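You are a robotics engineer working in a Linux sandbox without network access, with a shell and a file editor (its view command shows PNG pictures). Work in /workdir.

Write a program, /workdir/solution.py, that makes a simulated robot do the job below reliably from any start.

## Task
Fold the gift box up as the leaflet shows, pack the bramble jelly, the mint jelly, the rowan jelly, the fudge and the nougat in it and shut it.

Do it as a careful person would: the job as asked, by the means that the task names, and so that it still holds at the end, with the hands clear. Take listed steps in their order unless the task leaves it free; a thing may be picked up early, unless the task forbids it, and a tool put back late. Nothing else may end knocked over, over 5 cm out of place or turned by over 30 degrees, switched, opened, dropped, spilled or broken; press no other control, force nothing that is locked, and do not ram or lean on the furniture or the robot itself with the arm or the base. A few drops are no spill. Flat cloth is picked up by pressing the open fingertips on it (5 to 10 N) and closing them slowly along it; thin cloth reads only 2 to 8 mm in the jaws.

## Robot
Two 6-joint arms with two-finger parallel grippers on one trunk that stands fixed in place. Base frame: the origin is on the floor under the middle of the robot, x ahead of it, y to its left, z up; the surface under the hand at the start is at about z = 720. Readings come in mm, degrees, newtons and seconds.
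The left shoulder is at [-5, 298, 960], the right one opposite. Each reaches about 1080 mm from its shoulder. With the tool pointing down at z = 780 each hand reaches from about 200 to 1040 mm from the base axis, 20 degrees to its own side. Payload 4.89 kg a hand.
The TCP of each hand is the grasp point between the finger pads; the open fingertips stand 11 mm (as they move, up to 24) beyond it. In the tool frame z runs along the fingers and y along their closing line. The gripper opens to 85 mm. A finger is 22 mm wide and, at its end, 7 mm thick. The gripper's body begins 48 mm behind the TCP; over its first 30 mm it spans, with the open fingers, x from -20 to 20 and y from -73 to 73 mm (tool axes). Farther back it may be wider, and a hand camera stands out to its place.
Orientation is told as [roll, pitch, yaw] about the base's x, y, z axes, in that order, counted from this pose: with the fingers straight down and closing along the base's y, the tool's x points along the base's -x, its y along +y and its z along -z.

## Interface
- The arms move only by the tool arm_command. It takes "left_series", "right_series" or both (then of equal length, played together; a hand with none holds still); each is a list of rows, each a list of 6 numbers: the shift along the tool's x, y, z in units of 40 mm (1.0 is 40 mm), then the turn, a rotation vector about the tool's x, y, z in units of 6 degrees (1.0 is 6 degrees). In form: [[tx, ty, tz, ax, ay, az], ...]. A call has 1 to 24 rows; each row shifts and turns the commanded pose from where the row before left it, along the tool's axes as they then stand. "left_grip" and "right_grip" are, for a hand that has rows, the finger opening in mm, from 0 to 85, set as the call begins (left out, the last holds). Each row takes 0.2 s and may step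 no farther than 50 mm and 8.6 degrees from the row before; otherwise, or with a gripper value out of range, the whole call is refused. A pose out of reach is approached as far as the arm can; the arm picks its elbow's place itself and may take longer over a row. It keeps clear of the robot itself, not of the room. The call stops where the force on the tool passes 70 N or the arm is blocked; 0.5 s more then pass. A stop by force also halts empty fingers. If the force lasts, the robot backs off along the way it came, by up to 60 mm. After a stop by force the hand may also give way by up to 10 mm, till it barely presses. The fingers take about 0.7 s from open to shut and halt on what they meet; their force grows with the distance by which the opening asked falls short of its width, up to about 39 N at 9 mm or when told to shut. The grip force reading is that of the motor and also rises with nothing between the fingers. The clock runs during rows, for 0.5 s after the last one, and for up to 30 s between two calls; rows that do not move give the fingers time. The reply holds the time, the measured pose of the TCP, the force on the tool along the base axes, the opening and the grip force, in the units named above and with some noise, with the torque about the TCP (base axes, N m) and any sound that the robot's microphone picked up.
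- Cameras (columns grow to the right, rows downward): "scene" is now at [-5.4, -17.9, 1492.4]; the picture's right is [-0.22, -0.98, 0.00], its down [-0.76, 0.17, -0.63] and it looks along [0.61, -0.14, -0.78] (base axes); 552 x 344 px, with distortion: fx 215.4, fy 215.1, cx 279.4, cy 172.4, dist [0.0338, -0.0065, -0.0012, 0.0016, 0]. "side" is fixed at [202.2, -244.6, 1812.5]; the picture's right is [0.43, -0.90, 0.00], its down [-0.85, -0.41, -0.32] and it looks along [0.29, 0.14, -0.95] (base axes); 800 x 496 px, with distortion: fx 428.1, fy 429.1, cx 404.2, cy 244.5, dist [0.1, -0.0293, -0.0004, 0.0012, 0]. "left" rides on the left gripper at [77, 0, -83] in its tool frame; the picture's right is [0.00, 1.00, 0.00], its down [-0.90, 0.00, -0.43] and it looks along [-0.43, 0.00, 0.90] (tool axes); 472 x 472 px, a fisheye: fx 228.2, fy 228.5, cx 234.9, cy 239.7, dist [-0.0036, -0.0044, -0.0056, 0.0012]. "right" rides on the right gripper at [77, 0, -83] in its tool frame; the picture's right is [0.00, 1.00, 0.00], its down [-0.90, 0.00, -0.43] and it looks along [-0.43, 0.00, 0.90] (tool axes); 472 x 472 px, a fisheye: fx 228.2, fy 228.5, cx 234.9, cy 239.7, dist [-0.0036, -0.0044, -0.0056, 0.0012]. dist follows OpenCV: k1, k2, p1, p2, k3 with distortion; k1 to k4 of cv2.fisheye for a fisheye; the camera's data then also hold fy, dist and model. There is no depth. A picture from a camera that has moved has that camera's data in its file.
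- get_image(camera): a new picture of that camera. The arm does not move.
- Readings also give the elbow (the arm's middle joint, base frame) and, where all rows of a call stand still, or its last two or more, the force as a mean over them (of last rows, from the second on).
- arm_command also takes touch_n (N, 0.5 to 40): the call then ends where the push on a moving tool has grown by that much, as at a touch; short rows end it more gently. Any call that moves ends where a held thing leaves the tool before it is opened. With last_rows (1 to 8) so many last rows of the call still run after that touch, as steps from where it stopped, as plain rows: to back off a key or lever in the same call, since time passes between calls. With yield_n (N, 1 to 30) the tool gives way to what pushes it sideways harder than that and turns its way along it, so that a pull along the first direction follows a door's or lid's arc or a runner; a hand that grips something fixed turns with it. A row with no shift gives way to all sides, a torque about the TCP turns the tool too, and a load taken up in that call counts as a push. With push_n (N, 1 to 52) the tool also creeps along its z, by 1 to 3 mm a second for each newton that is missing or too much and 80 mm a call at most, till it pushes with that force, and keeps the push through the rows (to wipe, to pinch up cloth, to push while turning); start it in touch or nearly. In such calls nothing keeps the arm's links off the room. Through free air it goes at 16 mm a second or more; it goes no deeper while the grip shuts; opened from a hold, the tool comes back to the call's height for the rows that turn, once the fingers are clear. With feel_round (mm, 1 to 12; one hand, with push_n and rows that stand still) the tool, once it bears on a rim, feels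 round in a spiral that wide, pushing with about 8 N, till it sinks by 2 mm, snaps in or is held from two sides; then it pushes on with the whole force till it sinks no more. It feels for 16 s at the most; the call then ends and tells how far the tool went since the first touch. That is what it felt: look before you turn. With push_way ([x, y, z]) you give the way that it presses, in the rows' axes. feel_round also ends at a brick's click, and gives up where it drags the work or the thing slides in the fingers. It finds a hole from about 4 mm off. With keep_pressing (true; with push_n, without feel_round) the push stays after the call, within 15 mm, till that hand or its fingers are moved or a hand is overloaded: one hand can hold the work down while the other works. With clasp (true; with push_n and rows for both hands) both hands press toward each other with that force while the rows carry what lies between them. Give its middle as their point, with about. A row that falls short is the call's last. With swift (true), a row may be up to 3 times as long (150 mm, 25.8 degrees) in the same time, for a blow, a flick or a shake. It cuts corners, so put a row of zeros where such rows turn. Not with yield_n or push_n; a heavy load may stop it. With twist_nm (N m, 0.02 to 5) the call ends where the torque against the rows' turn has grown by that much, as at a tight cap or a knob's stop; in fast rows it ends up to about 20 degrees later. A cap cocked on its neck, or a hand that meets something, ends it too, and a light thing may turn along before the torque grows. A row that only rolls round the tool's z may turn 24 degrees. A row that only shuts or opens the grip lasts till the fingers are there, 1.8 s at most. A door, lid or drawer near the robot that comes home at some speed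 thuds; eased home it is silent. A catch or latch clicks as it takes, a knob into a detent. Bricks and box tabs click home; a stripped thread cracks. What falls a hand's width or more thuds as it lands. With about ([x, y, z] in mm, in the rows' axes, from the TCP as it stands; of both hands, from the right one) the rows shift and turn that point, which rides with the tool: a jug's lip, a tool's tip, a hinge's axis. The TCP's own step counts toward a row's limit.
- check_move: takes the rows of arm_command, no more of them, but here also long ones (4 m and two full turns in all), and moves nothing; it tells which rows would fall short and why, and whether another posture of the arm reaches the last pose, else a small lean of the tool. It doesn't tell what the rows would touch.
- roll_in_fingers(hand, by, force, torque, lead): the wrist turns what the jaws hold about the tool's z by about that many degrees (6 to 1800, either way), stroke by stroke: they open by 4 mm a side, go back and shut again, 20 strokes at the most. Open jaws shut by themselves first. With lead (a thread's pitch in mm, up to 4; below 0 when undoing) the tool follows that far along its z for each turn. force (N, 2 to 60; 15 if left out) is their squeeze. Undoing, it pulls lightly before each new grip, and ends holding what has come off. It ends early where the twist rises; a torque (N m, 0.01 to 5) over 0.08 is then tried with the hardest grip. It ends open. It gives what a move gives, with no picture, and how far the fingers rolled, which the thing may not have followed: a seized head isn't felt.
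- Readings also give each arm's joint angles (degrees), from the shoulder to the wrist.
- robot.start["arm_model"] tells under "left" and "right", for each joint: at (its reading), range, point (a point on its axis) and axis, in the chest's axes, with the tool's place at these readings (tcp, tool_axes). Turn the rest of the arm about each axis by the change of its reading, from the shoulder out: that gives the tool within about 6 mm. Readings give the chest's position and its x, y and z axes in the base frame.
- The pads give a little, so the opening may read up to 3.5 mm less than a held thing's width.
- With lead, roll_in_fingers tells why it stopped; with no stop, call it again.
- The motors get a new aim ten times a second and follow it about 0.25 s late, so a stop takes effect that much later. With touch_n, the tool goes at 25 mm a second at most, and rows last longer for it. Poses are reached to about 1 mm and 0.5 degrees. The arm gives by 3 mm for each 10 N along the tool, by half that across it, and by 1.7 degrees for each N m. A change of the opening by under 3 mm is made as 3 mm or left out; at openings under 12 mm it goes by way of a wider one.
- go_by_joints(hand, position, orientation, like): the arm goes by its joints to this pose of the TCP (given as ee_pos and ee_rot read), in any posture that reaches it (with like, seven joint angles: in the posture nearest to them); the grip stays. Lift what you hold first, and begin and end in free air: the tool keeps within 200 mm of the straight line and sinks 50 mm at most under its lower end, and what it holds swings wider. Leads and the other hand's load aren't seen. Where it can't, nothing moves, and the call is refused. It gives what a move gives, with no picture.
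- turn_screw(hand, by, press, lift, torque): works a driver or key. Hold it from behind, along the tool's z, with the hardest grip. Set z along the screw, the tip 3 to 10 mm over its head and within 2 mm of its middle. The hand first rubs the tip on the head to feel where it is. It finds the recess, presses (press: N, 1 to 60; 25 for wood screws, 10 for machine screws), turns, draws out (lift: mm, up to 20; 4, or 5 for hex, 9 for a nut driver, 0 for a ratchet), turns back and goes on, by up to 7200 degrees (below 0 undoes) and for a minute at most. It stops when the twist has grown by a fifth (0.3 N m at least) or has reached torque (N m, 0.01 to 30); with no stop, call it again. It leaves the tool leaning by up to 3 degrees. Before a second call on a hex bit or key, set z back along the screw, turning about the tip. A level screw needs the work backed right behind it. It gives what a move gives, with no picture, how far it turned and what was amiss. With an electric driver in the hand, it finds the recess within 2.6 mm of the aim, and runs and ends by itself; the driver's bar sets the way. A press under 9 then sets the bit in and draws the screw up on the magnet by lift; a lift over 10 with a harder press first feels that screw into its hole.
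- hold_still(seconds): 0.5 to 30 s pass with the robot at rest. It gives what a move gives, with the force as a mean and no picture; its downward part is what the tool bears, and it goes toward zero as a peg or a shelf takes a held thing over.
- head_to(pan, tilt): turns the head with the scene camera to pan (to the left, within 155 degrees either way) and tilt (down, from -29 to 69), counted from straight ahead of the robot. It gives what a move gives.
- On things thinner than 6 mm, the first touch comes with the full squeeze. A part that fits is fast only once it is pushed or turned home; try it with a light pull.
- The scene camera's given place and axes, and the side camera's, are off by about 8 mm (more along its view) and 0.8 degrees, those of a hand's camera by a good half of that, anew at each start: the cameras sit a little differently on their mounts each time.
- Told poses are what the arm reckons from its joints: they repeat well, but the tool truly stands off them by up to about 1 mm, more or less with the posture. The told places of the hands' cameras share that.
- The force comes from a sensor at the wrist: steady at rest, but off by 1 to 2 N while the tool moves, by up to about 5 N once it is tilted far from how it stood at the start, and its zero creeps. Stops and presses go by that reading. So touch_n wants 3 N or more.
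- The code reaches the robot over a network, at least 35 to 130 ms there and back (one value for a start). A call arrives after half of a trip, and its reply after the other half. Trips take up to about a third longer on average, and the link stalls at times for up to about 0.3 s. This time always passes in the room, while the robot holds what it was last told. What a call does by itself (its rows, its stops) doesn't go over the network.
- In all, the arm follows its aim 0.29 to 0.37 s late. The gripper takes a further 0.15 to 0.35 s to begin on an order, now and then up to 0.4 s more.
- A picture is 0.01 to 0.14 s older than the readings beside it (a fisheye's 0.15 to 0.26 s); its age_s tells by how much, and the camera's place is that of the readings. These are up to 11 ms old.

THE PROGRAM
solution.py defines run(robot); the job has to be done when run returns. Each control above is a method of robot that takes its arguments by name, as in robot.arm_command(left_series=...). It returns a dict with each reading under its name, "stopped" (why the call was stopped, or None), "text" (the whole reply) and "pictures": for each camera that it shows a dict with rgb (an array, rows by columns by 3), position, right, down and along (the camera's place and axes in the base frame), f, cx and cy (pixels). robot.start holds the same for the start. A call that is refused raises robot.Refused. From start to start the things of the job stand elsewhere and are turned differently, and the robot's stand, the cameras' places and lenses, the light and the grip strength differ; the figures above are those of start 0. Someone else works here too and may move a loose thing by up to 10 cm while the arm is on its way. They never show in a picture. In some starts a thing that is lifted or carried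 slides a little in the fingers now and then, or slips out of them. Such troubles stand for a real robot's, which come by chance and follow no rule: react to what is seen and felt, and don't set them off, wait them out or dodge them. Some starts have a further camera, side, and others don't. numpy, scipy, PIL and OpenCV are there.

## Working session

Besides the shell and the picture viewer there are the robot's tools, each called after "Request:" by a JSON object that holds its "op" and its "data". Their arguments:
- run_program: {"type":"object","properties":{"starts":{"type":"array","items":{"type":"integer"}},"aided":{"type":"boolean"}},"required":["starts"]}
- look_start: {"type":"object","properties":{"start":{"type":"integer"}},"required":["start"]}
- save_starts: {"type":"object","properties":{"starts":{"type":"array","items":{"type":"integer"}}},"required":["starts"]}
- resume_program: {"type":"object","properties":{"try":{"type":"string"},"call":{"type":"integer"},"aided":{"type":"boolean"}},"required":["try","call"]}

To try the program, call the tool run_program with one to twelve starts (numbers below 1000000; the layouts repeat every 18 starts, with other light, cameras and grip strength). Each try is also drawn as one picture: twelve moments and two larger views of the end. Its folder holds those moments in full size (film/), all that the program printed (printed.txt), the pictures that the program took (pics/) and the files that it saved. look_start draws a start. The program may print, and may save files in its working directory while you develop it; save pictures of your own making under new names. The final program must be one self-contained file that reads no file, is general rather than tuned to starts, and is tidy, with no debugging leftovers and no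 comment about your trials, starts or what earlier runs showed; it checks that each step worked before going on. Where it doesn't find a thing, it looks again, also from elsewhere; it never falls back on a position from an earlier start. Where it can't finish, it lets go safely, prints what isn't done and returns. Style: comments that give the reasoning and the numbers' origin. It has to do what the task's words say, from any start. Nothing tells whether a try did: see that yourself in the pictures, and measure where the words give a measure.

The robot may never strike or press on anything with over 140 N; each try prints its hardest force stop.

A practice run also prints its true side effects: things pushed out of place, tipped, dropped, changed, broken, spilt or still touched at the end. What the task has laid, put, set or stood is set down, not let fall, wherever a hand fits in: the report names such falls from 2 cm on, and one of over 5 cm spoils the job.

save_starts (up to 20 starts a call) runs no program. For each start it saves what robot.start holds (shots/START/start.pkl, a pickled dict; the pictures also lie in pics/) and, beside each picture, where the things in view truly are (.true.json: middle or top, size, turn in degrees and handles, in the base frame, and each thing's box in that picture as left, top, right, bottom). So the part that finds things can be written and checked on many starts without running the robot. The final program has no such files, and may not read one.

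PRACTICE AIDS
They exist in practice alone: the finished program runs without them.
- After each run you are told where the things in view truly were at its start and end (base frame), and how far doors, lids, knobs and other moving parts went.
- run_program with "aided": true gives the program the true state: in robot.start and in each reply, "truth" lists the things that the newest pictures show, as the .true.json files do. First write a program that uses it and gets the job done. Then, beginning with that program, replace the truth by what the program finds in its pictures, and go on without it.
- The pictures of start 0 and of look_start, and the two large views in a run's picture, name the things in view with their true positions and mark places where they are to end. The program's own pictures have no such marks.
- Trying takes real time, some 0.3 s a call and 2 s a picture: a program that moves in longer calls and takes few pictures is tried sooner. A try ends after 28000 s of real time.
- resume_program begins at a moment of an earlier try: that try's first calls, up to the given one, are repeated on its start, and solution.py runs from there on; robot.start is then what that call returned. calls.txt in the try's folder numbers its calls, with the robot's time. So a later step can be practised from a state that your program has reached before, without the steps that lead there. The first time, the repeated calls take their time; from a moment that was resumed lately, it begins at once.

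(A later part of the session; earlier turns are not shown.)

Request:
{"op": "run_program", "data": {"starts": [409,410,411,412,413,414,415,416,417,418,419,420], "aided": false}}

```text
start 409: the program ran to its end; ended at 1066 s after 563 calls; force stops 0; side effects: none; picture: runs/075_start409/film.png
truly, at the start (base frame, mm): gift box middle [712.0, -84.0, 721.0], turned -2.0 degrees; bramble jelly middle [566.0, -392.0, 741.0], turned 47.0 degrees; gift box inside top [712.0, -83.0, 723.0], turned -2.0 degrees; mint jelly middle [852.0, -454.0, 741.0], turned -39.0 degrees; rowan jelly middle [759.0, -348.0, 741.0], turned 115.0 degrees; fudge middle [606.0, 310.0, 732.0], turned -125.0 degrees; nougat middle [900.0, 342.0, 732.0], turned 74.0 degrees; gift box left lid wing middle [608.0, 142.0, 721.0], turned to 0.0 degrees (shut 90.0, open 0.0); gift box lid flap middle [723.0, 237.0, 721.0], turned to 0.0 degrees (shut 90.0, open 0.0); gift box lid middle [720.0, 135.0, 721.0], turned to 0.0 degrees (shut 90.0, open 0.0); gift box left back ear middle [594.0, 31.0, 721.0], turned to 0.0 degrees (shut 90.0, open 0.0); gift box inner wall middle [706.0, -254.0, 721.0], turned to -0.0 degrees (shut 90.0, open 0.0); gift box back wall middle [716.0, 28.0, 721.0], turned to -0.0 degrees (shut 90.0, open 0.0); gift box wall top middle [707.0, -226.0, 721.0], turned to -0.0 degrees (shut 90.0, open 0.0); gift box left front ear middle [586.0, -193.0, 721.0], turned to -0.0 degrees (shut 90.0, open 0.0); gift box front wall middle [708.0, -197.0, 721.0], turned to -0.0 degrees (shut 90.0, open 0.0)
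truly, at the end (base frame, mm): gift box middle [714.0, -95.0, 721.0], turned -3.0 degrees; bramble jelly middle [661.0, -56.0, 744.0], turned 44.0 degrees; gift box inside top [714.0, -93.0, 723.0], turned -3.0 degrees; mint jelly middle [715.0, -58.0, 744.0], turned -42.0 degrees; rowan jelly middle [776.0, -62.0, 744.0], turned 112.0 degrees; fudge middle [679.0, -120.0, 735.0], turned -92.0 degrees; nougat middle [744.0, -124.0, 735.0], turned 88.0 degrees; gift box left front ear middle [643.0, -175.0, 747.0], turned to 89.6 degrees (shut 90.0, open 0.0); gift box wall top middle [710.0, -178.0, 772.0], turned to 93.5 degrees (shut 90.0, open 0.0); gift box left lid wing middle [622.0, -87.0, 750.0], turned to 90.7 degrees (shut 90.0, open 0.0); gift box left side middle [617.0, -91.0, 747.0], turned to 89.7 degrees (shut 90.0, open 0.0); gift box right back ear middle [785.0, -15.0, 747.0], turned to 89.5 degrees (shut 90.0, open 0.0); gift box back wall middle [717.0, -7.0, 747.0], turned to 87.6 degrees (shut 90.0, open 0.0); gift box front wall middle [710.0, -182.0, 747.0], turned to 89.5 degrees (shut 90.0, open 0.0); gift box inner wall middle [710.0, -175.0, 747.0], turned to 85.7 degrees (shut 90.0, open 0.0); gift box lid flap middle [710.0, -170.0, 747.0], turned to 85.9 degrees (shut 90.0, open 0.0)
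truly, parts that move: gift box left lid wing turns from 90 (shut) to 0 (open) degrees: 0 at the start, 0 to 152.8 on the way, 90.7 at the end; gift box lid flap turns from 90 (shut) to 0 (open) degrees: 0 at the start, 0 to 133.2 on the way, 85.9 at the end; gift box lid turns from 90 (shut) to 0 (open) degrees: 0 at the start, -1.9 to 94 on the way, 93.9 at the end; gift box left back ear turns from 90 (shut) to 0 (open) degrees: 0 at the start, -4.2 to 148.4 on the way, 88 at the end; gift box inner wall turns from 90 (shut) to 0 (open) degrees: -0 at the start, -0 to 109 on the way, 85.7 at the end; gift box back wall turns from 90 (shut) to 0 (open) degrees: -0 at the start, -0.2 to 87.6 on the way, 87.6 at the end; gift box wall top turns from 90 (shut) to 0 (open) degrees: -0 at the start, -0 to 95.8 on the way, 93.5 at the end; gift box left front ear turns from 90 (shut) to 0 (open) degrees: -0 at the start, -4.3 to 140.5 on the way, 89.6 at the end
Trying to fold up the lid's wings and flap: the left wing does not stay folded.
The box is folded, packed and shut.

start 410: the program ran to its end; ended at 1009 s after 568 calls; force stops 0; side effects: none; picture: runs/075_start410/film.png
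truly, at the start (base frame, mm): gift box middle [723.0, -99.0, 721.0], turned 17.0 degrees; bramble jelly middle [765.0, -501.0, 741.0], turned 167.0 degrees; gift box inside top [723.0, -97.0, 723.0], turned 17.0 degrees; mint jelly middle [804.0, -330.0, 741.0], turned 76.0 degrees; rowan jelly middle [877.0, -355.0, 741.0], turned 131.0 degrees; fudge middle [665.0, 337.0, 732.0], turned -45.0 degrees; nougat middle [984.0, 330.0, 732.0], turned 18.0 degrees; gift box lid flap middle [629.0, 208.0, 721.0], turned to 0.0 degrees (shut 90.0, open 0.0); gift box lid middle [659.0, 111.0, 721.0], turned to -0.0 degrees (shut 90.0, open 0.0); gift box right lid wing middle [765.0, 147.0, 721.0], turned to 0.0 degrees (shut 90.0, open 0.0); gift box left lid wing middle [551.0, 81.0, 721.0], turned to 0.0 degrees (shut 90.0, open 0.0); gift box back wall middle [690.0, 8.0, 721.0], turned to -0.0 degrees (shut 90.0, open 0.0); gift box right back ear middle [807.0, 44.0, 721.0], turned to 0.0 degrees (shut 90.0, open 0.0); gift box left back ear middle [574.0, -28.0, 721.0], turned to 0.0 degrees (shut 90.0, open 0.0); gift box left front ear middle [640.0, -242.0, 721.0], turned to -0.0 degrees (shut 90.0, open 0.0); gift box left side middle [607.0, -135.0, 721.0], turned to 0.0 degrees (shut 90.0, open 0.0)
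truly, at the end (base frame, mm): gift box middle [737.0, -112.0, 721.0], turned 0.0 degrees; bramble jelly middle [683.0, -75.0, 744.0], turned 165.0 degrees; gift box inside top [737.0, -110.0, 723.0], turned 0.0 degrees; mint jelly middle [738.0, -74.0, 744.0], turned 76.0 degrees; rowan jelly middle [795.0, -73.0, 744.0], turned 132.0 degrees; fudge middle [707.0, -141.0, 735.0], turned -90.0 degrees; nougat middle [771.0, -139.0, 735.0], turned 90.0 degrees; gift box left front ear middle [671.0, -196.0, 747.0], turned to 89.6 degrees (shut 90.0, open 0.0); gift box wall top middle [738.0, -196.0, 772.0], turned to 93.8 degrees (shut 90.0, open 0.0); gift box left lid wing middle [646.0, -109.0, 751.0], turned to 91.9 degrees (shut 90.0, open 0.0); gift box left side middle [641.0, -113.0, 747.0], turned to 89.8 degrees (shut 90.0, open 0.0); gift box lid flap middle [738.0, -187.0, 749.0], turned to 86.4 degrees (shut 90.0, open 0.0); gift box right back ear middle [805.0, -28.0, 747.0], turned to 89.5 degrees (shut 90.0, open 0.0); gift box front wall middle [738.0, -199.0, 747.0], turned to 89.5 degrees (shut 90.0, open 0.0); gift box inner wall middle [738.0, -192.0, 747.0], turned to 85.4 degrees (shut 90.0, open 0.0); gift box back wall middle [737.0, -24.0, 747.0], turned to 87.6 degrees (shut 90.0, open 0.0)
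truly, parts that move: gift box lid flap turns from 90 (shut) to 0 (open) degrees: 0 at the start, 0 to 135.1 on the way, 86.4 at the end; gift box lid turns from 90 (shut) to 0 (open) degrees: -0 at the start, -2.1 to 93.3 on the way, 93.3 at the end; gift box right lid wing turns from 90 (shut) to 0 (open) degrees: 0 at the start, 0 to 152.4 on the way, 90.4 at the end; gift box left lid wing turns from 90 (shut) to 0 (open) degrees: 0 at the start, 0 to 155 on the way, 91.9 at the end; gift box back wall turns from 90 (shut) to 0 (open) degrees: -0 at the start, -0.1 to 87.6 on the way, 87.6 at the end; gift box right back ear turns from 90 (shut) to 0 (open) degrees: 0 at the start, -1.7 to 145.9 on the way, 89.5 at the end; gift box left back ear turns from 90 (shut) to 0 (open) degrees: 0 at the start, -2.4 to 147.4 on the way, 87.4 at the end; gift box left front ear turns from 90 (shut) to 0 (open) degrees: -0 at the start, -2.4 to 140.5 on the way, 89.6 at the end
The box is folded, packed and shut.

start 411: the program ran to its end; ended at 1085 s after 583 calls; force stops 0; side effects: none; picture: runs/075_start411/film.png
truly, at the start (base frame, mm): gift box middle [742.0, -21.0, 721.0], turned 16.0 degrees; bramble jelly middle [941.0, -154.0, 741.0], turned 126.0 degrees; gift box inside top [742.0, -19.0, 723.0], turned 16.0 degrees; mint jelly middle [648.0, -324.0, 741.0], turned 1.0 degrees; rowan jelly middle [727.0, -438.0, 741.0], turned -111.0 degrees; fudge middle [994.0, 288.0, 732.0], turned -53.0 degrees; nougat middle [672.0, 501.0, 732.0], turned -11.0 degrees; gift box lid flap middle [656.0, 289.0, 721.0], turned to 0.0 degrees (shut 90.0, open 0.0); gift box lid middle [684.0, 191.0, 721.0], turned to -0.0 degrees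 (shut 90.0, open 0.0); gift box right lid wing middle [790.0, 224.0, 721.0], turned to 0.0 degrees (shut 90.0, open 0.0); gift box left lid wing middle [575.0, 164.0, 721.0], turned to 0.0 degrees (shut 90.0, open 0.0); gift box left front ear middle [655.0, -162.0, 721.0], turned to -0.0 degrees (shut 90.0, open 0.0); gift box back wall middle [712.0, 87.0, 721.0], turned to -0.0 degrees (shut 90.0, open 0.0); gift box inner wall middle [788.0, -184.0, 721.0], turned to -0.0 degrees (shut 90.0, open 0.0); gift box right back ear middle [830.0, 120.0, 721.0], turned to 0.0 degrees (shut 90.0, open 0.0); gift box wall top middle [780.0, -157.0, 721.0], turned to -0.0 degrees (shut 90.0, open 0.0)
truly, at the end (base frame, mm): gift box middle [746.0, -93.0, 721.0], turned 1.0 degrees; bramble jelly middle [690.0, -56.0, 744.0], turned 127.0 degrees; gift box inside top [746.0, -91.0, 723.0], turned 1.0 degrees; mint jelly middle [747.0, -55.0, 744.0], turned 2.0 degrees; rowan jelly middle [805.0, -56.0, 744.0], turned -110.0 degrees; fudge middle [713.0, -124.0, 735.0], turned -89.0 degrees; nougat middle [778.0, -125.0, 735.0], turned -90.0 degrees; gift box left front ear middle [680.0, -177.0, 747.0], turned to 89.6 degrees (shut 90.0, open 0.0); gift box wall top middle [747.0, -176.0, 772.0], turned to 93.9 degrees (shut 90.0, open 0.0); gift box left lid wing middle [655.0, -90.0, 753.0], turned to 92.1 degrees (shut 90.0, open 0.0); gift box left side middle [650.0, -94.0, 747.0], turned to 89.8 degrees (shut 90.0, open 0.0); gift box lid flap middle [747.0, -168.0, 752.0], turned to 87.5 degrees (shut 90.0, open 0.0); gift box right back ear middle [813.0, -9.0, 747.0], turned to 89.4 degrees (shut 90.0, open 0.0); gift box back wall middle [745.0, -5.0, 747.0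], turned to 87.5 degrees (shut 90.0, open 0.0); gift box front wall middle [747.0, -180.0, 747.0], turned to 89.5 degrees (shut 90.0, open 0.0); gift box inner wall middle [747.0, -173.0, 747.0], turned to 85.3 degrees (shut 90.0, open 0.0)
truly, parts that move: gift box lid flap turns from 90 (shut) to 0 (open) degrees: 0 at the start, 0 to 136 on the way, 87.5 at the end; gift box lid turns from 90 (shut) to 0 (open) degrees: -0 at the start, -2 to 92.1 on the way, 92.1 at the end; gift box right lid wing turns from 90 (shut) to 0 (open) degrees: 0 at the start, 0 to 155.5 on the way, 92.6 at the end; gift box left lid wing turns from 90 (shut) to 0 (open) degrees: 0 at the start, 0 to 155 on the way, 92.1 at the end; gift box left front ear turns from 90 (shut) to 0 (open) degrees: -0 at the start, -2 to 139.8 on the way, 89.6 at the end; gift box back wall turns from 90 (shut) to 0 (open) degrees: -0 at the start, -0.1 to 87.5 on the way, 87.5 at the end; gift box inner wall turns from 90 (shut) to 0 (open) degrees: -0 at the start, -0 to 108.4 on the way, 85.3 at the end; gift box right back ear turns from 90 (shut) to 0 (open) degrees: 0 at the start, -2.1 to 145.4 on the way, 89.4 at the end
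The box is folded, packed and shut.

start 412: the program ran to its end; ended at 1139 s after 634 calls; force stops 0; side effects: none; picture: runs/075_start412/film.png
truly, at the start (base frame, mm): gift box middle [675.0, 70.0, 721.0], turned -175.0 degrees; bramble jelly middle [528.0, -218.0, 741.0], turned 165.0 degrees; gift box inside top [675.0, 68.0, 723.0], turned -175.0 degrees; mint jelly middle [620.0, -542.0, 741.0], turned 85.0 degrees; rowan jelly middle [684.0, -491.0, 741.0], turned 85.0 degrees; fudge middle [635.0, 408.0, 732.0], turned -141.0 degrees; nougat middle [532.0, 277.0, 732.0], turned 47.0 degrees; gift box front wall middle [665.0, 182.0, 721.0], turned to -0.0 degrees (shut 90.0, open 0.0); gift box wall top middle [662.0, 210.0, 721.0], turned to -0.0 degrees (shut 90.0, open 0.0); gift box inner wall middle [659.0, 239.0, 721.0], turned to -0.0 degrees (shut 90.0, open 0.0); gift box lid flap middle [705.0, -251.0, 721.0], turned to 0.0 degrees (shut 90.0, open 0.0); gift box right front ear middle [543.0, 170.0, 721.0], turned to -0.0 degrees (shut 90.0, open 0.0); gift box right side middle [554.0, 58.0, 721.0], turned to 0.0 degrees (shut 90.0, open 0.0); gift box left front ear middle [786.0, 193.0, 721.0], turned to -0.0 degrees (shut 90.0, open 0.0); gift box left side middle [797.0, 81.0, 721.0], turned to 0.0 degrees (shut 90.0, open 0.0); gift box lid middle [696.0, -149.0, 721.0], turned to 0.0 degrees (shut 90.0, open 0.0)
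truly, at the end (base frame, mm): gift box middle [662.0, 74.0, 721.0], turned -177.0 degrees; bramble jelly middle [608.0, 33.0, 744.0], turned 166.0 degrees; gift box inside top [662.0, 72.0, 723.0], turned -177.0 degrees; mint jelly middle [663.0, 37.0, 744.0], turned 88.0 degrees; rowan jelly middle [721.0, 40.0, 744.0], turned 83.0 degrees; fudge middle [630.0, 102.0, 735.0], turned -87.0 degrees; nougat middle [694.0, 105.0, 735.0], turned 93.0 degrees; gift box right front ear middle [591.0, 154.0, 747.0], turned to 89.6 degrees (shut 90.0, open 0.0); gift box wall top middle [658.0, 157.0, 772.0], turned to 94.4 degrees (shut 90.0, open 0.0); gift box right lid wing middle [572.0, 65.0, 752.0], turned to 92.6 degrees (shut 90.0, open 0.0); gift box right side middle [566.0, 69.0, 747.0], turned to 89.8 degrees (shut 90.0, open 0.0); gift box lid flap middle [659.0, 149.0, 751.0], turned to 87.1 degrees (shut 90.0, open 0.0); gift box left back ear middle [734.0, -7.0, 747.0], turned to 89.5 degrees (shut 90.0, open 0.0); gift box back wall middle [667.0, -14.0, 747.0], turned to 87.5 degrees (shut 90.0, open 0.0); gift box front wall middle [658.0, 160.0, 747.0], turned to 89.5 degrees (shut 90.0, open 0.0); gift box inner wall middle [659.0, 153.0, 747.0], turned to 84.8 degrees (shut 90.0, open 0.0)
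truly, parts that move: gift box front wall turns from 90 (shut) to 0 (open) degrees: -0 at the start, -0 to 95.5 on the way, 89.5 at the end; gift box wall top turns from 90 (shut) to 0 (open) degrees: -0 at the start, -0 to 95.6 on the way, 94.4 at the end; gift box inner wall turns from 90 (shut) to 0 (open) degrees: -0 at the start, -0 to 109.1 on the way, 84.8 at the end; gift box lid flap turns from 90 (shut) to 0 (open) degrees: 0 at the start, 0 to 133.8 on the way, 87.1 at the end; gift box right front ear turns from 90 (shut) to 0 (open) degrees: -0 at the start, -3.3 to 139.5 on the way, 89.6 at the end; gift box right side turns from 90 (shut) to 0 (open) degrees: 0 at the start, 0 to 136.1 on the way, 89.8 at the end; gift box left front ear turns from 90 (shut) to 0 (open) degrees: -0 at the start, -1.8 to 140.7 on the way, 89.6 at the end; gift box left side turns from 90 (shut) to 0 (open) degrees: 0 at the start, 0 to 135.3 on the way, 89.8 at the end
Trying to lay the blank within reach: the bramble jelly is not in the fingers.
Trying to pack the fudge: the fudge is not in the fingers.
Trying to pack the fudge: the fudge is not in the fingers.
The box is folded, packed and shut.

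start 413: the program ran to its end; ended at 1043 s after 552 calls; force stops 0; side effects: none; picture: runs/075_start413/film.png
truly, at the start (base frame, mm): gift box middle [714.0, -151.0, 721.0], turned -12.0 degrees; bramble jelly middle [890.0, -393.0, 741.0], turned 79.0 degrees; gift box inside top [714.0, -149.0, 723.0], turned -12.0 degrees; mint jelly middle [605.0, -444.0, 741.0], turned 64.0 degrees; rowan jelly middle [723.0, -414.0, 741.0], turned 7.0 degrees; fudge middle [657.0, 393.0, 732.0], turned 6.0 degrees; nougat middle [901.0, 219.0, 732.0], turned 142.0 degrees; gift box inner wall middle [680.0, -317.0, 721.0], turned to -0.0 degrees (shut 90.0, open 0.0); gift box wall top middle [686.0, -289.0, 721.0], turned to -0.0 degrees (shut 90.0, open 0.0); gift box front wall middle [692.0, -261.0, 721.0], turned to -0.0 degrees (shut 90.0, open 0.0); gift box left front ear middle [572.0, -236.0, 721.0], turned to -0.0 degrees (shut 90.0, open 0.0); gift box right front ear middle [811.0, -285.0, 721.0], turned to -0.0 degrees (shut 90.0, open 0.0); gift box left lid wing middle [649.0, 90.0, 721.0], turned to 0.0 degrees (shut 90.0, open 0.0); gift box lid flap middle [779.0, 164.0, 721.0], turned to 0.0 degrees (shut 90.0, open 0.0); gift box lid middle [758.0, 64.0, 721.0], turned to 0.0 degrees (shut 90.0, open 0.0); gift box left side middle [594.0, -126.0, 721.0], turned to 0.0 degrees (shut 90.0, open 0.0)
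truly, at the end (base frame, mm): gift box middle [698.0, -115.0, 721.0], turned 0.0 degrees; bramble jelly middle [644.0, -76.0, 744.0], turned 80.0 degrees; gift box inside top [698.0, -113.0, 723.0], turned 0.0 degrees; mint jelly middle [699.0, -75.0, 744.0], turned 64.0 degrees; rowan jelly middle [757.0, -76.0, 744.0], turned 8.0 degrees; fudge middle [666.0, -142.0, 735.0], turned 90.0 degrees; nougat middle [731.0, -146.0, 735.0], turned 90.0 degrees; gift box left front ear middle [630.0, -198.0, 747.0], turned to 89.6 degrees (shut 90.0, open 0.0); gift box wall top middle [697.0, -198.0, 772.0], turned to 94.1 degrees (shut 90.0, open 0.0); gift box left lid wing middle [607.0, -110.0, 753.0], turned to 91.7 degrees (shut 90.0, open 0.0); gift box left side middle [601.0, -114.0, 747.0], turned to 89.8 degrees (shut 90.0, open 0.0); gift box lid flap middle [697.0, -190.0, 752.0], turned to 87.3 degrees (shut 90.0, open 0.0); gift box right back ear middle [767.0, -32.0, 747.0], turned to 89.4 degrees (shut 90.0, open 0.0); gift box front wall middle [697.0, -202.0, 747.0], turned to 89.5 degrees (shut 90.0, open 0.0); gift box back wall middle [699.0, -27.0, 747.0], turned to 87.5 degrees (shut 90.0, open 0.0); gift box inner wall middle [697.0, -194.0, 747.0], turned to 85.1 degrees (shut 90.0, open 0.0)
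truly, parts that move: gift box inner wall turns from 90 (shut) to 0 (open) degrees: -0 at the start, -0 to 108.5 on the way, 85.1 at the end; gift box wall top turns from 90 (shut) to 0 (open) degrees: -0 at the start, -0 to 97.5 on the way, 94.1 at the end; gift box front wall turns from 90 (shut) to 0 (open) degrees: -0 at the start, -0 to 95.9 on the way, 89.5 at the end; gift box left front ear turns from 90 (shut) to 0 (open) degrees: -0 at the start, -4.1 to 141.2 on the way, 89.6 at the end; gift box right front ear turns from 90 (shut) to 0 (open) degrees: -0 at the start, -0.2 to 138.2 on the way, 89.6 at the end; gift box left lid wing turns from 90 (shut) to 0 (open) degrees: 0 at the start, 0 to 154.4 on the way, 91.7 at the end; gift box lid flap turns from 90 (shut) to 0 (open) degrees: 0 at the start, 0 to 133.4 on the way, 87.3 at the end; gift box lid turns from 90 (shut) to 0 (open) degrees: 0 at the start, -1.9 to 92.4 on the way, 92.4 at the end
Trying to pack the bramble jelly: the bramble jelly is not in the fingers.
The box is folded, packed and shut.

start 414: the program ran to its end; ended at 972 s after 546 calls; force stops 0; side effects: none; picture: runs/075_start414/film.png
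truly, at the start (base frame, mm): gift box middle [659.0, -186.0, 721.0], turned -24.0 degrees; bramble jelly middle [562.0, -589.0, 741.0], turned -60.0 degrees; gift box inside top [660.0, -184.0, 723.0], turned -24.0 degrees; mint jelly middle [779.0, -501.0, 741.0], turned -50.0 degrees; rowan jelly middle [479.0, -495.0, 741.0], turned 26.0 degrees; fudge middle [589.0, 305.0, 732.0], turned -144.0 degrees; nougat middle [477.0, 268.0, 732.0], turned 178.0 degrees; gift box left lid wing middle [647.0, 63.0, 721.0], turned to 0.0 degrees (shut 90.0, open 0.0); gift box left back ear middle [593.0, -34.0, 721.0], turned to 0.0 degrees (shut 90.0, open 0.0); gift box lid middle [748.0, 15.0, 721.0], turned to 0.0 degrees (shut 90.0, open 0.0); gift box left side middle [548.0, -137.0, 721.0], turned to 0.0 degrees (shut 90.0, open 0.0); gift box inner wall middle [591.0, -341.0, 721.0], turned to -0.0 degrees (shut 90.0, open 0.0); gift box back wall middle [705.0, -83.0, 721.0], turned to -0.0 degrees (shut 90.0, open 0.0); gift box wall top middle [602.0, -315.0, 721.0], turned to -0.0 degrees (shut 90.0, open 0.0); gift box lid flap middle [789.0, 108.0, 721.0], turned to 0.0 degrees (shut 90.0, open 0.0); gift box right front ear middle [726.0, -338.0, 721.0], turned to -0.0 degrees (shut 90.0, open 0.0)
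truly, at the end (base frame, mm): gift box middle [662.0, -159.0, 721.0], turned -1.0 degrees; bramble jelly middle [609.0, -123.0, 744.0], turned -63.0 degrees; gift box inside top [662.0, -158.0, 723.0], turned -1.0 degrees; mint jelly middle [664.0, -123.0, 744.0], turned -51.0 degrees; rowan jelly middle [721.0, -124.0, 744.0], turned 24.0 degrees; fudge middle [629.0, -187.0, 735.0], turned -91.0 degrees; nougat middle [694.0, -190.0, 735.0], turned -91.0 degrees; gift box left front ear middle [593.0, -242.0, 747.0], turned to 89.6 degrees (shut 90.0, open 0.0); gift box wall top middle [661.0, -243.0, 772.0], turned to 92.9 degrees (shut 90.0, open 0.0); gift box left lid wing middle [571.0, -154.0, 753.0], turned to 92.5 degrees (shut 90.0, open 0.0); gift box left side middle [565.0, -158.0, 747.0], turned to 89.6 degrees (shut 90.0, open 0.0); gift box lid flap middle [661.0, -234.0, 753.0], turned to 87.6 degrees (shut 90.0, open 0.0); gift box right back ear middle [731.0, -77.0, 747.0], turned to 89.4 degrees (shut 90.0, open 0.0); gift box back wall middle [663.0, -72.0, 747.0], turned to 87.5 degrees (shut 90.0, open 0.0); gift box front wall middle [660.0, -246.0, 747.0], turned to 89.5 degrees (shut 90.0, open 0.0); gift box inner wall middle [661.0, -239.0, 747.0], turned to 86.3 degrees (shut 90.0, open 0.0)
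truly, parts that move: gift box left lid wing turns from 90 (shut) to 0 (open) degrees: 0 at the start, 0 to 155.7 on the way, 92.5 at the end; gift box left back ear turns from 90 (shut) to 0 (open) degrees: 0 at the start, -4.4 to 147.8 on the way, 87.5 at the end; gift box lid turns from 90 (shut) to 0 (open) degrees: 0 at the start, -2.2 to 92 on the way, 92 at the end; gift box left side turns from 90 (shut) to 0 (open) degrees: 0 at the start, 0 to 136.7 on the way, 89.6 at the end; gift box inner wall turns from 90 (shut) to 0 (open) degrees: -0 at the start, -0 to 109.5 on the way, 86.3 at the end; gift box back wall turns from 90 (shut) to 0 (open) degrees: -0 at the start, -0.1 to 87.5 on the way, 87.5 at the end; gift box wall top turns from 90 (shut) to 0 (open) degrees: -0 at the start, -0 to 93.1 on the way, 92.9 at the end; gift box lid flap turns from 90 (shut) to 0 (open) degrees: 0 at the start, 0 to 135.1 on the way, 87.6 at the end
Trying to pack the bramble jelly: the bramble jelly is not in the fingers.
The box is folded, packed and shut.

start 415: the program ran to its end; ended at 1110 s after 598 calls; force stops 0; side effects: none; picture: runs/075_start415/film.png
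truly, at the start (base frame, mm): gift box middle [795.0, -130.0, 721.0], turned -174.0 degrees; bramble jelly middle [562.0, -370.0, 741.0], turned 142.0 degrees; gift box inside top [796.0, -131.0, 723.0], turned -174.0 degrees; mint jelly middle [577.0, -502.0, 741.0], turned -63.0 degrees; rowan jelly middle [699.0, -539.0, 741.0], turned 79.0 degrees; fudge middle [791.0, 158.0, 732.0], turned 4.0 degrees; nougat middle [629.0, 179.0, 732.0], turned 96.0 degrees; gift box right lid wing middle [709.0, -364.0, 721.0], turned to 0.0 degrees (shut 90.0, open 0.0); gift box right back ear middle [687.0, -255.0, 721.0], turned to 0.0 degrees (shut 90.0, open 0.0); gift box lid middle [820.0, -348.0, 721.0], turned to 0.0 degrees (shut 90.0, open 0.0); gift box right front ear middle [661.0, -32.0, 721.0], turned to -0.0 degrees (shut 90.0, open 0.0); gift box lid flap middle [832.0, -449.0, 721.0], turned to 0.0 degrees (shut 90.0, open 0.0); gift box right side middle [674.0, -144.0, 721.0], turned to 0.0 degrees (shut 90.0, open 0.0); gift box back wall middle [808.0, -241.0, 721.0], turned to -0.0 degrees (shut 90.0, open 0.0); gift box inner wall middle [776.0, 39.0, 721.0], turned to -0.0 degrees (shut 90.0, open 0.0); gift box wall top middle [779.0, 10.0, 721.0], turned to -0.0 degrees (shut 90.0, open 0.0)
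truly, at the end (base frame, mm): gift box middle [716.0, 61.0, 721.0], turned 179.0 degrees; bramble jelly middle [661.0, 25.0, 744.0], turned 141.0 degrees; gift box inside top [716.0, 60.0, 723.0], turned 179.0 degrees; mint jelly middle [714.0, 24.0, 744.0], turned -68.0 degrees; rowan jelly middle [773.0, 25.0, 744.0], turned 79.0 degrees; fudge middle [682.0, 94.0, 735.0], turned 90.0 degrees; nougat middle [746.0, 85.0, 735.0], turned 89.0 degrees; gift box right front ear middle [650.0, 146.0, 747.0], turned to 89.6 degrees (shut 90.0, open 0.0); gift box wall top middle [717.0, 145.0, 772.0], turned to 93.1 degrees (shut 90.0, open 0.0); gift box right lid wing middle [625.0, 58.0, 751.0], turned to 91.8 degrees (shut 90.0, open 0.0); gift box right side middle [619.0, 63.0, 747.0], turned to 89.7 degrees (shut 90.0, open 0.0); gift box left back ear middle [783.0, -23.0, 747.0], turned to 89.5 degrees (shut 90.0, open 0.0); gift box back wall middle [715.0, -26.0, 747.0], turned to 87.6 degrees (shut 90.0, open 0.0); gift box front wall middle [717.0, 148.0, 747.0], turned to 89.5 degrees (shut 90.0, open 0.0); gift box inner wall middle [717.0, 141.0, 747.0], turned to 86.1 degrees (shut 90.0, open 0.0); gift box lid flap middle [717.0, 137.0, 747.0], turned to 86.0 degrees (shut 90.0, open 0.0)
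truly, parts that move: gift box right lid wing turns from 90 (shut) to 0 (open) degrees: 0 at the start, 0 to 154.5 on the way, 91.8 at the end; gift box right back ear turns from 90 (shut) to 0 (open) degrees: 0 at the start, -2.3 to 149.4 on the way, 88.6 at the end; gift box lid turns from 90 (shut) to 0 (open) degrees: 0 at the start, -1.8 to 93.9 on the way, 93.8 at the end; gift box right front ear turns from 90 (shut) to 0 (open) degrees: -0 at the start, -2.3 to 142 on the way, 89.6 at the end; gift box lid flap turns from 90 (shut) to 0 (open) degrees: 0 at the start, 0 to 134.3 on the way, 86 at the end; gift box right side turns from 90 (shut) to 0 (open) degrees: 0 at the start, 0 to 135.6 on the way, 89.7 at the end; gift box back wall turns from 90 (shut) to 0 (open) degrees: -0 at the start, -0.1 to 87.6 on the way, 87.6 at the end; gift box inner wall turns from 90 (shut) to 0 (open) degrees: -0 at the start, -0 to 109.2 on the way, 86.1 at the end
Trying to lay the blank within reach: the nougat is not in the fingers.
The box is folded, packed and shut.

start 416: the program ran to its end; ended at 1071 s after 603 calls; force stops 0; side effects: none; picture: runs/075_start416/film.png
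truly, at the start (base frame, mm): gift box middle [683.0, 30.0, 721.0], turned -25.0 degrees; bramble jelly middle [578.0, -177.0, 741.0], turned 86.0 degrees; gift box inside top [684.0, 32.0, 723.0], turned -25.0 degrees; mint jelly middle [781.0, -275.0, 741.0], turned 36.0 degrees; rowan jelly middle [686.0, -231.0, 741.0], turned -153.0 degrees; fudge middle [645.0, 425.0, 732.0], turned -27.0 degrees; nougat middle [960.0, 438.0, 732.0], turned -96.0 degrees; gift box left lid wing middle [676.0, 279.0, 721.0], turned to 0.0 degrees (shut 90.0, open 0.0); gift box inner wall middle [612.0, -123.0, 721.0], turned to -0.0 degrees (shut 90.0, open 0.0); gift box left back ear middle [620.0, 183.0, 721.0], turned to 0.0 degrees (shut 90.0, open 0.0); gift box wall top middle [624.0, -98.0, 721.0], turned to -0.0 degrees (shut 90.0, open 0.0); gift box front wall middle [636.0, -72.0, 721.0], turned to -0.0 degrees (shut 90.0, open 0.0); gift box right front ear middle [747.0, -123.0, 721.0], turned to -0.0 degrees (shut 90.0, open 0.0); gift box lid middle [776.0, 229.0, 721.0], turned to 0.0 degrees (shut 90.0, open 0.0); gift box back wall middle [731.0, 132.0, 721.0], turned to -0.0 degrees (shut 90.0, open 0.0); gift box lid flap middle [819.0, 322.0, 721.0], turned to 0.0 degrees (shut 90.0, open 0.0)
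truly, at the end (base frame, mm): gift box middle [717.0, -64.0, 721.0], turned -1.0 degrees; bramble jelly middle [662.0, -25.0, 744.0], turned 83.0 degrees; gift box inside top [717.0, -63.0, 723.0], turned -1.0 degrees; mint jelly middle [720.0, -26.0, 744.0], turned 36.0 degrees; rowan jelly middle [775.0, -27.0, 744.0], turned -155.0 degrees; nougat middle [749.0, -96.0, 735.0], turned -93.0 degrees; gift box left front ear middle [648.0, -146.0, 747.0], turned to 89.6 degrees (shut 90.0, open 0.0); gift box wall top middle [715.0, -148.0, 772.0], turned to 93.4 degrees (shut 90.0, open 0.0); gift box left lid wing middle [626.0, -58.0, 752.0], turned to 92.2 degrees (shut 90.0, open 0.0); gift box left side middle [621.0, -62.0, 747.0], turned to 89.7 degrees (shut 90.0, open 0.0); gift box right back ear middle [787.0, 17.0, 747.0], turned to 89.4 degrees (shut 90.0, open 0.0); gift box back wall middle [720.0, 23.0, 747.0], turned to 87.6 degrees (shut 90.0, open 0.0); gift box lid flap middle [716.0, -140.0, 750.0], turned to 86.7 degrees (shut 90.0, open 0.0); gift box front wall middle [715.0, -151.0, 747.0], turned to 89.5 degrees (shut 90.0, open 0.0); gift box inner wall middle [716.0, -144.0, 747.0], turned to 85.8 degrees (shut 90.0, open 0.0); gift box lid middle [718.0, -57.0, 772.0], turned to 93.0 degrees (shut 90.0, open 0.0)
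truly, parts that move: gift box left lid wing turns from 90 (shut) to 0 (open) degrees: 0 at the start, 0 to 155.3 on the way, 92.2 at the end; gift box inner wall turns from 90 (shut) to 0 (open) degrees: -0 at the start, -0 to 108.9 on the way, 85.8 at the end; gift box left back ear turns from 90 (shut) to 0 (open) degrees: 0 at the start, -0.3 to 149.2 on the way, 88.5 at the end; gift box wall top turns from 90 (shut) to 0 (open) degrees: -0 at the start, -0 to 96.4 on the way, 93.4 at the end; gift box front wall turns from 90 (shut) to 0 (open) degrees: -0 at the start, -0 to 96.3 on the way, 89.5 at the end; gift box right front ear turns from 90 (shut) to 0 (open) degrees: -0 at the start, -1.9 to 138.4 on the way, 89.6 at the end; gift box lid turns from 90 (shut) to 0 (open) degrees: 0 at the start, -1.9 to 93 on the way, 93 at the end; gift box back wall turns from 90 (shut) to 0 (open) degrees: -0 at the start, -0.1 to 87.6 on the way, 87.6 at the end
The box is folded, packed and shut.

start 417: the program ran to its end; ended at 1023 s after 533 calls; force stops 0; side effects: none; picture: runs/075_start417/film.png
truly, at the start (base frame, mm): gift box middle [715.0, -112.0, 721.0], turned 4.0 degrees; bramble jelly middle [668.0, -356.0, 741.0], turned -120.0 degrees; gift box inside top [715.0, -111.0, 723.0], turned 4.0 degrees; mint jelly middle [856.0, -331.0, 741.0], turned -174.0 degrees; rowan jelly middle [767.0, -396.0, 741.0], turned 10.0 degrees; fudge middle [610.0, 391.0, 732.0], turned -85.0 degrees; nougat middle [587.0, 277.0, 732.0], turned 139.0 degrees; gift box lid flap middle [692.0, 209.0, 721.0], turned to 0.0 degrees (shut 90.0, open 0.0); gift box lid middle [700.0, 106.0, 721.0], turned to 0.0 degrees (shut 90.0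, open 0.0); gift box left lid wing middle [588.0, 102.0, 721.0], turned to 0.0 degrees (shut 90.0, open 0.0); gift box right lid wing middle [811.0, 118.0, 721.0], turned to 0.0 degrees (shut 90.0, open 0.0); gift box left front ear middle [602.0, -233.0, 721.0], turned to -0.0 degrees (shut 90.0, open 0.0); gift box back wall middle [707.0, 0.0, 721.0], turned to -0.0 degrees (shut 90.0, open 0.0); gift box left back ear middle [586.0, -10.0, 721.0], turned to 0.0 degrees (shut 90.0, open 0.0); gift box right back ear middle [829.0, 8.0, 721.0], turned to 0.0 degrees (shut 90.0, open 0.0); gift box left side middle [594.0, -121.0, 721.0], turned to 0.0 degrees (shut 90.0, open 0.0)
truly, at the end (base frame, mm): gift box middle [714.0, -122.0, 721.0], turned 1.0 degrees; bramble jelly middle [657.0, -87.0, 744.0], turned -119.0 degrees; gift box inside top [714.0, -121.0, 723.0], turned 1.0 degrees; mint jelly middle [715.0, -85.0, 744.0], turned -173.0 degrees; rowan jelly middle [773.0, -85.0, 744.0], turned 11.0 degrees; fudge middle [681.0, -154.0, 735.0], turned -89.0 degrees; nougat middle [746.0, -154.0, 735.0], turned 91.0 degrees; gift box left front ear middle [648.0, -207.0, 747.0], turned to 89.6 degrees (shut 90.0, open 0.0); gift box wall top middle [715.0, -206.0, 772.0], turned to 94.4 degrees (shut 90.0, open 0.0); gift box left lid wing middle [623.0, -120.0, 752.0], turned to 92.2 degrees (shut 90.0, open 0.0); gift box left side middle [618.0, -124.0, 747.0], turned to 89.8 degrees (shut 90.0, open 0.0); gift box right back ear middle [781.0, -38.0, 747.0], turned to 89.5 degrees (shut 90.0, open 0.0); gift box back wall middle [713.0, -35.0, 747.0], turned to 87.5 degrees (shut 90.0, open 0.0); gift box lid flap middle [715.0, -198.0, 751.0],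 turned to 87.1 degrees (shut 90.0, open 0.0); gift box front wall middle [716.0, -209.0, 747.0], turned to 89.5 degrees (shut 90.0, open 0.0); gift box inner wall middle [715.0, -202.0, 747.0], turned to 84.8 degrees (shut 90.0, open 0.0)
truly, parts that move: gift box lid flap turns from 90 (shut) to 0 (open) degrees: 0 at the start, 0 to 133.7 on the way, 87.1 at the end; gift box lid turns from 90 (shut) to 0 (open) degrees: 0 at the start, -1.9 to 92.6 on the way, 92.6 at the end; gift box left lid wing turns from 90 (shut) to 0 (open) degrees: 0 at the start, 0 to 155.2 on the way, 92.2 at the end; gift box right lid wing turns from 90 (shut) to 0 (open) degrees: 0 at the start, 0 to 153.8 on the way, 91.4 at the end; gift box left front ear turns from 90 (shut) to 0 (open) degrees: -0 at the start, -5.3 to 142 on the way, 89.6 at the end; gift box back wall turns from 90 (shut) to 0 (open) degrees: -0 at the start, -0.2 to 87.5 on the way, 87.5 at the end; gift box left back ear turns from 90 (shut) to 0 (open) degrees: 0 at the start, -5.3 to 150.2 on the way, 89 at the end; gift box right back ear turns from 90 (shut) to 0 (open) degrees: 0 at the start, -1.5 to 145.4 on the way, 89.5 at the end
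The box is folded, packed and shut.

start 418: the program ran to its end; ended at 1138 s after 623 calls; force stops 0; side effects: none; picture: runs/075_start418/film.png
truly, at the start (base frame, mm): gift box middle [756.0, 79.0, 721.0], turned 28.0 degrees; bramble jelly middle [683.0, -218.0, 741.0], turned 133.0 degrees; gift box inside top [755.0, 81.0, 723.0], turned 28.0 degrees; mint jelly middle [634.0, -147.0, 741.0], turned 102.0 degrees; rowan jelly middle [956.0, -177.0, 741.0], turned 61.0 degrees; fudge middle [807.0, 467.0, 732.0], turned -3.0 degrees; nougat middle [1008.0, 534.0, 732.0], turned -124.0 degrees; gift box lid flap middle [603.0, 362.0, 721.0], turned to 0.0 degrees (shut 90.0, open 0.0); gift box lid middle [652.0, 272.0, 721.0], turned to -0.0 degrees (shut 90.0, open 0.0); gift box right lid wing middle [749.0, 328.0, 721.0], turned to 0.0 degrees (shut 90.0, open 0.0); gift box left lid wing middle [552.0, 222.0, 721.0], turned to 0.0 degrees (shut 90.0, open 0.0); gift box back wall middle [703.0, 178.0, 721.0], turned to -0.0 degrees (shut 90.0, open 0.0); gift box right back ear middle [810.0, 236.0, 721.0], turned to 0.0 degrees (shut 90.0, open 0.0); gift box left front ear middle [703.0, -78.0, 721.0], turned to -0.0 degrees (shut 90.0, open 0.0); gift box left back ear middle [596.0, 120.0, 721.0], turned to 0.0 degrees (shut 90.0, open 0.0); gift box left side middle [649.0, 21.0, 721.0], turned to 0.0 degrees (shut 90.0, open 0.0)
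truly, at the end (base frame, mm): gift box middle [738.0, -105.0, 721.0], turned 0.0 degrees; bramble jelly middle [682.0, -70.0, 744.0], turned 134.0 degrees; gift box inside top [738.0, -104.0, 723.0], turned 0.0 degrees; mint jelly middle [739.0, -68.0, 744.0], turned 103.0 degrees; rowan jelly middle [797.0, -68.0, 744.0], turned 61.0 degrees; fudge middle [706.0, -134.0, 735.0], turned 90.0 degrees; nougat middle [772.0, -133.0, 735.0], turned -90.0 degrees; gift box left front ear middle [672.0, -189.0, 747.0], turned to 89.6 degrees (shut 90.0, open 0.0); gift box wall top middle [739.0, -189.0, 772.0], turned to 93.9 degrees (shut 90.0, open 0.0); gift box left lid wing middle [647.0, -102.0, 753.0], turned to 92.5 degrees (shut 90.0, open 0.0); gift box left side middle [642.0, -106.0, 747.0], turned to 89.8 degrees (shut 90.0, open 0.0); gift box lid flap middle [739.0, -180.0, 753.0], turned to 87.6 degrees (shut 90.0, open 0.0); gift box right back ear middle [806.0, -21.0, 747.0], turned to 89.4 degrees (shut 90.0, open 0.0); gift box back wall middle [738.0, -18.0, 747.0], turned to 87.5 degrees (shut 90.0, open 0.0); gift box front wall middle [739.0, -192.0, 747.0], turned to 89.5 degrees (shut 90.0, open 0.0); gift box inner wall middle [739.0, -185.0, 747.0], turned to 85.3 degrees (shut 90.0, open 0.0)
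truly, parts that move: gift box lid flap turns from 90 (shut) to 0 (open) degrees: 0 at the start, 0 to 135.5 on the way, 87.6 at the end; gift box lid turns from 90 (shut) to 0 (open) degrees: -0 at the start, -2.5 to 92 on the way, 92 at the end; gift box right lid wing turns from 90 (shut) to 0 (open) degrees: 0 at the start, 0 to 151.6 on the way, 90 at the end; gift box left lid wing turns from 90 (shut) to 0 (open) degrees: 0 at the start, 0 to 155.7 on the way, 92.5 at the end; gift box back wall turns from 90 (shut) to 0 (open) degrees: -0 at the start, -0.1 to 87.5 on the way, 87.5 at the end; gift box right back ear turns from 90 (shut) to 0 (open) degrees: 0 at the start, -1 to 149.9 on the way, 89.4 at the end; gift box left front ear turns from 90 (shut) to 0 (open) degrees: -0 at the start, -3.9 to 136.3 on the way, 89.6 at the end; gift box left back ear turns from 90 (shut) to 0 (open) degrees: 0 at the start, -3.8 to 147.2 on the way, 87 at the end
The box is folded, packed and shut.

start 419: the program ran to its end; ended at 1117 s after 595 calls; force stops 0; side effects: none; picture: runs/075_start419/film.png
truly, at the start (base frame, mm): gift box middle [651.0, -85.0, 721.0], turned -16.0 degrees; bramble jelly middle [534.0, -313.0, 741.0], turned -77.0 degrees; gift box inside top [651.0, -83.0, 723.0], turned -16.0 degrees; mint jelly middle [660.0, -321.0, 741.0], turned -140.0 degrees; rowan jelly middle [729.0, -427.0, 741.0], turned -149.0 degrees; fudge middle [750.0, 505.0, 732.0], turned 84.0 degrees; nougat middle [727.0, 339.0, 732.0], turned 2.0 degrees; gift box inner wall middle [604.0, -248.0, 721.0], turned to -0.0 degrees (shut 90.0, open 0.0); gift box wall top middle [611.0, -221.0, 721.0], turned to -0.0 degrees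 (shut 90.0, open 0.0); gift box front wall middle [619.0, -193.0, 721.0], turned to -0.0 degrees (shut 90.0, open 0.0); gift box left lid wing middle [605.0, 160.0, 721.0], turned to 0.0 degrees (shut 90.0, open 0.0); gift box left front ear middle [502.0, -159.0, 721.0], turned to -0.0 degrees (shut 90.0, open 0.0); gift box right front ear middle [737.0, -227.0, 721.0], turned to -0.0 degrees (shut 90.0, open 0.0); gift box left back ear middle [565.0, 56.0, 721.0], turned to 0.0 degrees (shut 90.0, open 0.0); gift box lid middle [712.0, 126.0, 721.0], turned to 0.0 degrees (shut 90.0, open 0.0); gift box lid flap middle [740.0, 224.0, 721.0], turned to 0.0 degrees (shut 90.0, open 0.0)
truly, at the end (base frame, mm): gift box middle [656.0, -20.0, 721.0], turned -2.0 degrees; bramble jelly middle [602.0, 18.0, 744.0], turned -78.0 degrees; gift box inside top [656.0, -18.0, 723.0], turned -2.0 degrees; mint jelly middle [658.0, 17.0, 744.0], turned -142.0 degrees; rowan jelly middle [714.0, 16.0, 744.0], turned -150.0 degrees; fudge middle [623.0, -47.0, 735.0], turned 88.0 degrees; gift box left front ear middle [586.0, -101.0, 747.0], turned to 89.6 degrees (shut 90.0, open 0.0); gift box wall top middle [653.0, -104.0, 772.0], turned to 91.7 degrees (shut 90.0, open 0.0); gift box left lid wing middle [565.0, -13.0, 753.0], turned to 91.7 degrees (shut 90.0, open 0.0); gift box left side middle [559.0, -17.0, 747.0], turned to 89.5 degrees (shut 90.0, open 0.0); gift box lid flap middle [654.0, -95.0, 753.0], turned to 87.6 degrees (shut 90.0, open 0.0); gift box right back ear middle [727.0, 61.0, 747.0], turned to 89.4 degrees (shut 90.0, open 0.0); gift box back wall middle [659.0, 68.0, 747.0], turned to 87.5 degrees (shut 90.0, open 0.0); gift box front wall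 middle [653.0, -107.0, 747.0], turned to 89.4 degrees (shut 90.0, open 0.0); gift box inner wall middle [653.0, -100.0, 747.0], turned to 87.5 degrees (shut 90.0, open 0.0); gift box lid middle [656.0, -13.0, 773.0], turned to 92.0 degrees (shut 90.0, open 0.0)
truly, parts that move: gift box inner wall turns from 90 (shut) to 0 (open) degrees: -0 at the start, -0 to 109.2 on the way, 87.5 at the end; gift box wall top turns from 90 (shut) to 0 (open) degrees: -0 at the start, -0 to 96.9 on the way, 91.7 at the end; gift box front wall turns from 90 (shut) to 0 (open) degrees: -0 at the start, -0 to 95.5 on the way, 89.4 at the end; gift box left lid wing turns from 90 (shut) to 0 (open) degrees: 0 at the start, 0 to 154.3 on the way, 91.7 at the end; gift box left front ear turns from 90 (shut) to 0 (open) degrees: -0 at the start, -4.4 to 137.9 on the way, 89.6 at the end; gift box right front ear turns from 90 (shut) to 0 (open) degrees: -0 at the start, -2.1 to 137.1 on the way, 89.6 at the end; gift box left back ear turns from 90 (shut) to 0 (open) degrees: 0 at the start, -4.4 to 149.2 on the way, 88.5 at the end; gift box lid turns from 90 (shut) to 0 (open) degrees: 0 at the start, -2.6 to 92 on the way, 92 at the end
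Trying to pack the nougat: the nougat is not in the fingers.
The box is folded, packed and shut.

start 420: the program ran to its end; ended at 1037 s after 568 calls; force stops 0; side effects: none; picture: runs/075_start420/film.png
truly, at the start (base frame, mm): gift box middle [799.0, -60.0, 721.0], turned -8.0 degrees; bramble jelly middle [639.0, -256.0, 741.0], turned 76.0 degrees; gift box inside top [800.0, -58.0, 723.0], turned -8.0 degrees; mint jelly middle [701.0, -352.0, 741.0], turned -115.0 degrees; rowan jelly middle [740.0, -453.0, 741.0], turned -149.0 degrees; fudge middle [775.0, 403.0, 732.0], turned -109.0 degrees; nougat middle [899.0, 429.0, 732.0], turned 29.0 degrees; gift box left lid wing middle [721.0, 177.0, 721.0], turned to 0.0 degrees (shut 90.0, open 0.0); gift box left back ear middle [695.0, 68.0, 721.0], turned to 0.0 degrees (shut 90.0, open 0.0); gift box left front ear middle [662.0, -153.0, 721.0], turned to -0.0 degrees (shut 90.0, open 0.0); gift box lid flap middle [847.0, 258.0, 721.0], turned to 0.0 degrees (shut 90.0, open 0.0); gift box lid middle [832.0, 157.0, 721.0], turned to 0.0 degrees (shut 90.0, open 0.0); gift box inner wall middle [774.0, -228.0, 721.0], turned to -0.0 degrees (shut 90.0, open 0.0); gift box wall top middle [779.0, -200.0, 721.0], turned to -0.0 degrees (shut 90.0, open 0.0); gift box front wall middle [783.0, -171.0, 721.0], turned to -0.0 degrees (shut 90.0, open 0.0); gift box back wall middle [816.0, 51.0, 721.0], turned to -0.0 degrees (shut 90.0, open 0.0)
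truly, at the end (base frame, mm): gift box middle [738.0, -105.0, 721.0], turned -1.0 degrees; bramble jelly middle [683.0, -69.0, 744.0], turned 75.0 degrees; gift box inside top [738.0, -104.0, 723.0], turned -1.0 degrees; mint jelly middle [741.0, -71.0, 744.0], turned -116.0 degrees; rowan jelly middle [798.0, -69.0, 744.0], turned -150.0 degrees; fudge middle [703.0, -133.0, 735.0], turned -90.0 degrees; nougat middle [770.0, -137.0, 735.0], turned 89.0 degrees; gift box left front ear middle [669.0, -188.0, 747.0], turned to 89.6 degrees (shut 90.0, open 0.0); gift box wall top middle [737.0, -189.0, 772.0], turned to 93.9 degrees (shut 90.0, open 0.0); gift box left lid wing middle [646.0, -100.0, 751.0], turned to 91.6 degrees (shut 90.0, open 0.0); gift box left side middle [641.0, -104.0, 747.0], turned to 89.8 degrees (shut 90.0, open 0.0); gift box right back ear middle [807.0, -23.0, 747.0], turned to 89.5 degrees (shut 90.0, open 0.0); gift box lid flap middle [737.0, -181.0, 748.0], turned to 86.3 degrees (shut 90.0, open 0.0); gift box front wall middle [736.0, -192.0, 747.0], turned to 89.5 degrees (shut 90.0, open 0.0); gift box back wall middle [739.0, -18.0, 747.0], turned to 87.6 degrees (shut 90.0, open 0.0); gift box inner wall middle [737.0, -185.0, 747.0], turned to 85.3 degrees (shut 90.0, open 0.0)
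truly, parts that move: gift box left lid wing turns from 90 (shut) to 0 (open) degrees: 0 at the start, 0 to 154.3 on the way, 91.6 at the end; gift box left back ear turns from 90 (shut) to 0 (open) degrees: 0 at the start, -2.2 to 148.6 on the way, 88 at the end; gift box left front ear turns from 90 (shut) to 0 (open) degrees: -0 at the start, -2.2 to 137 on the way, 89.6 at the end; gift box lid flap turns from 90 (shut) to 0 (open) degrees: 0 at the start, 0 to 133.8 on the way, 86.3 at the end; gift box lid turns from 90 (shut) to 0 (open) degrees: 0 at the start, -2.7 to 93.6 on the way, 93.4 at the end; gift box inner wall turns from 90 (shut) to 0 (open) degrees: -0 at the start, -0 to 109 on the way, 85.3 at the end; gift box wall top turns from 90 (shut) to 0 (open) degrees: -0 at the start, -0 to 94.4 on the way, 93.9 at the end; gift box front wall turns from 90 (shut) to 0 (open) degrees: -0 at the start, -0 to 95.8 on the way, 89.5 at the end
The box is folded, packed and shut.
```

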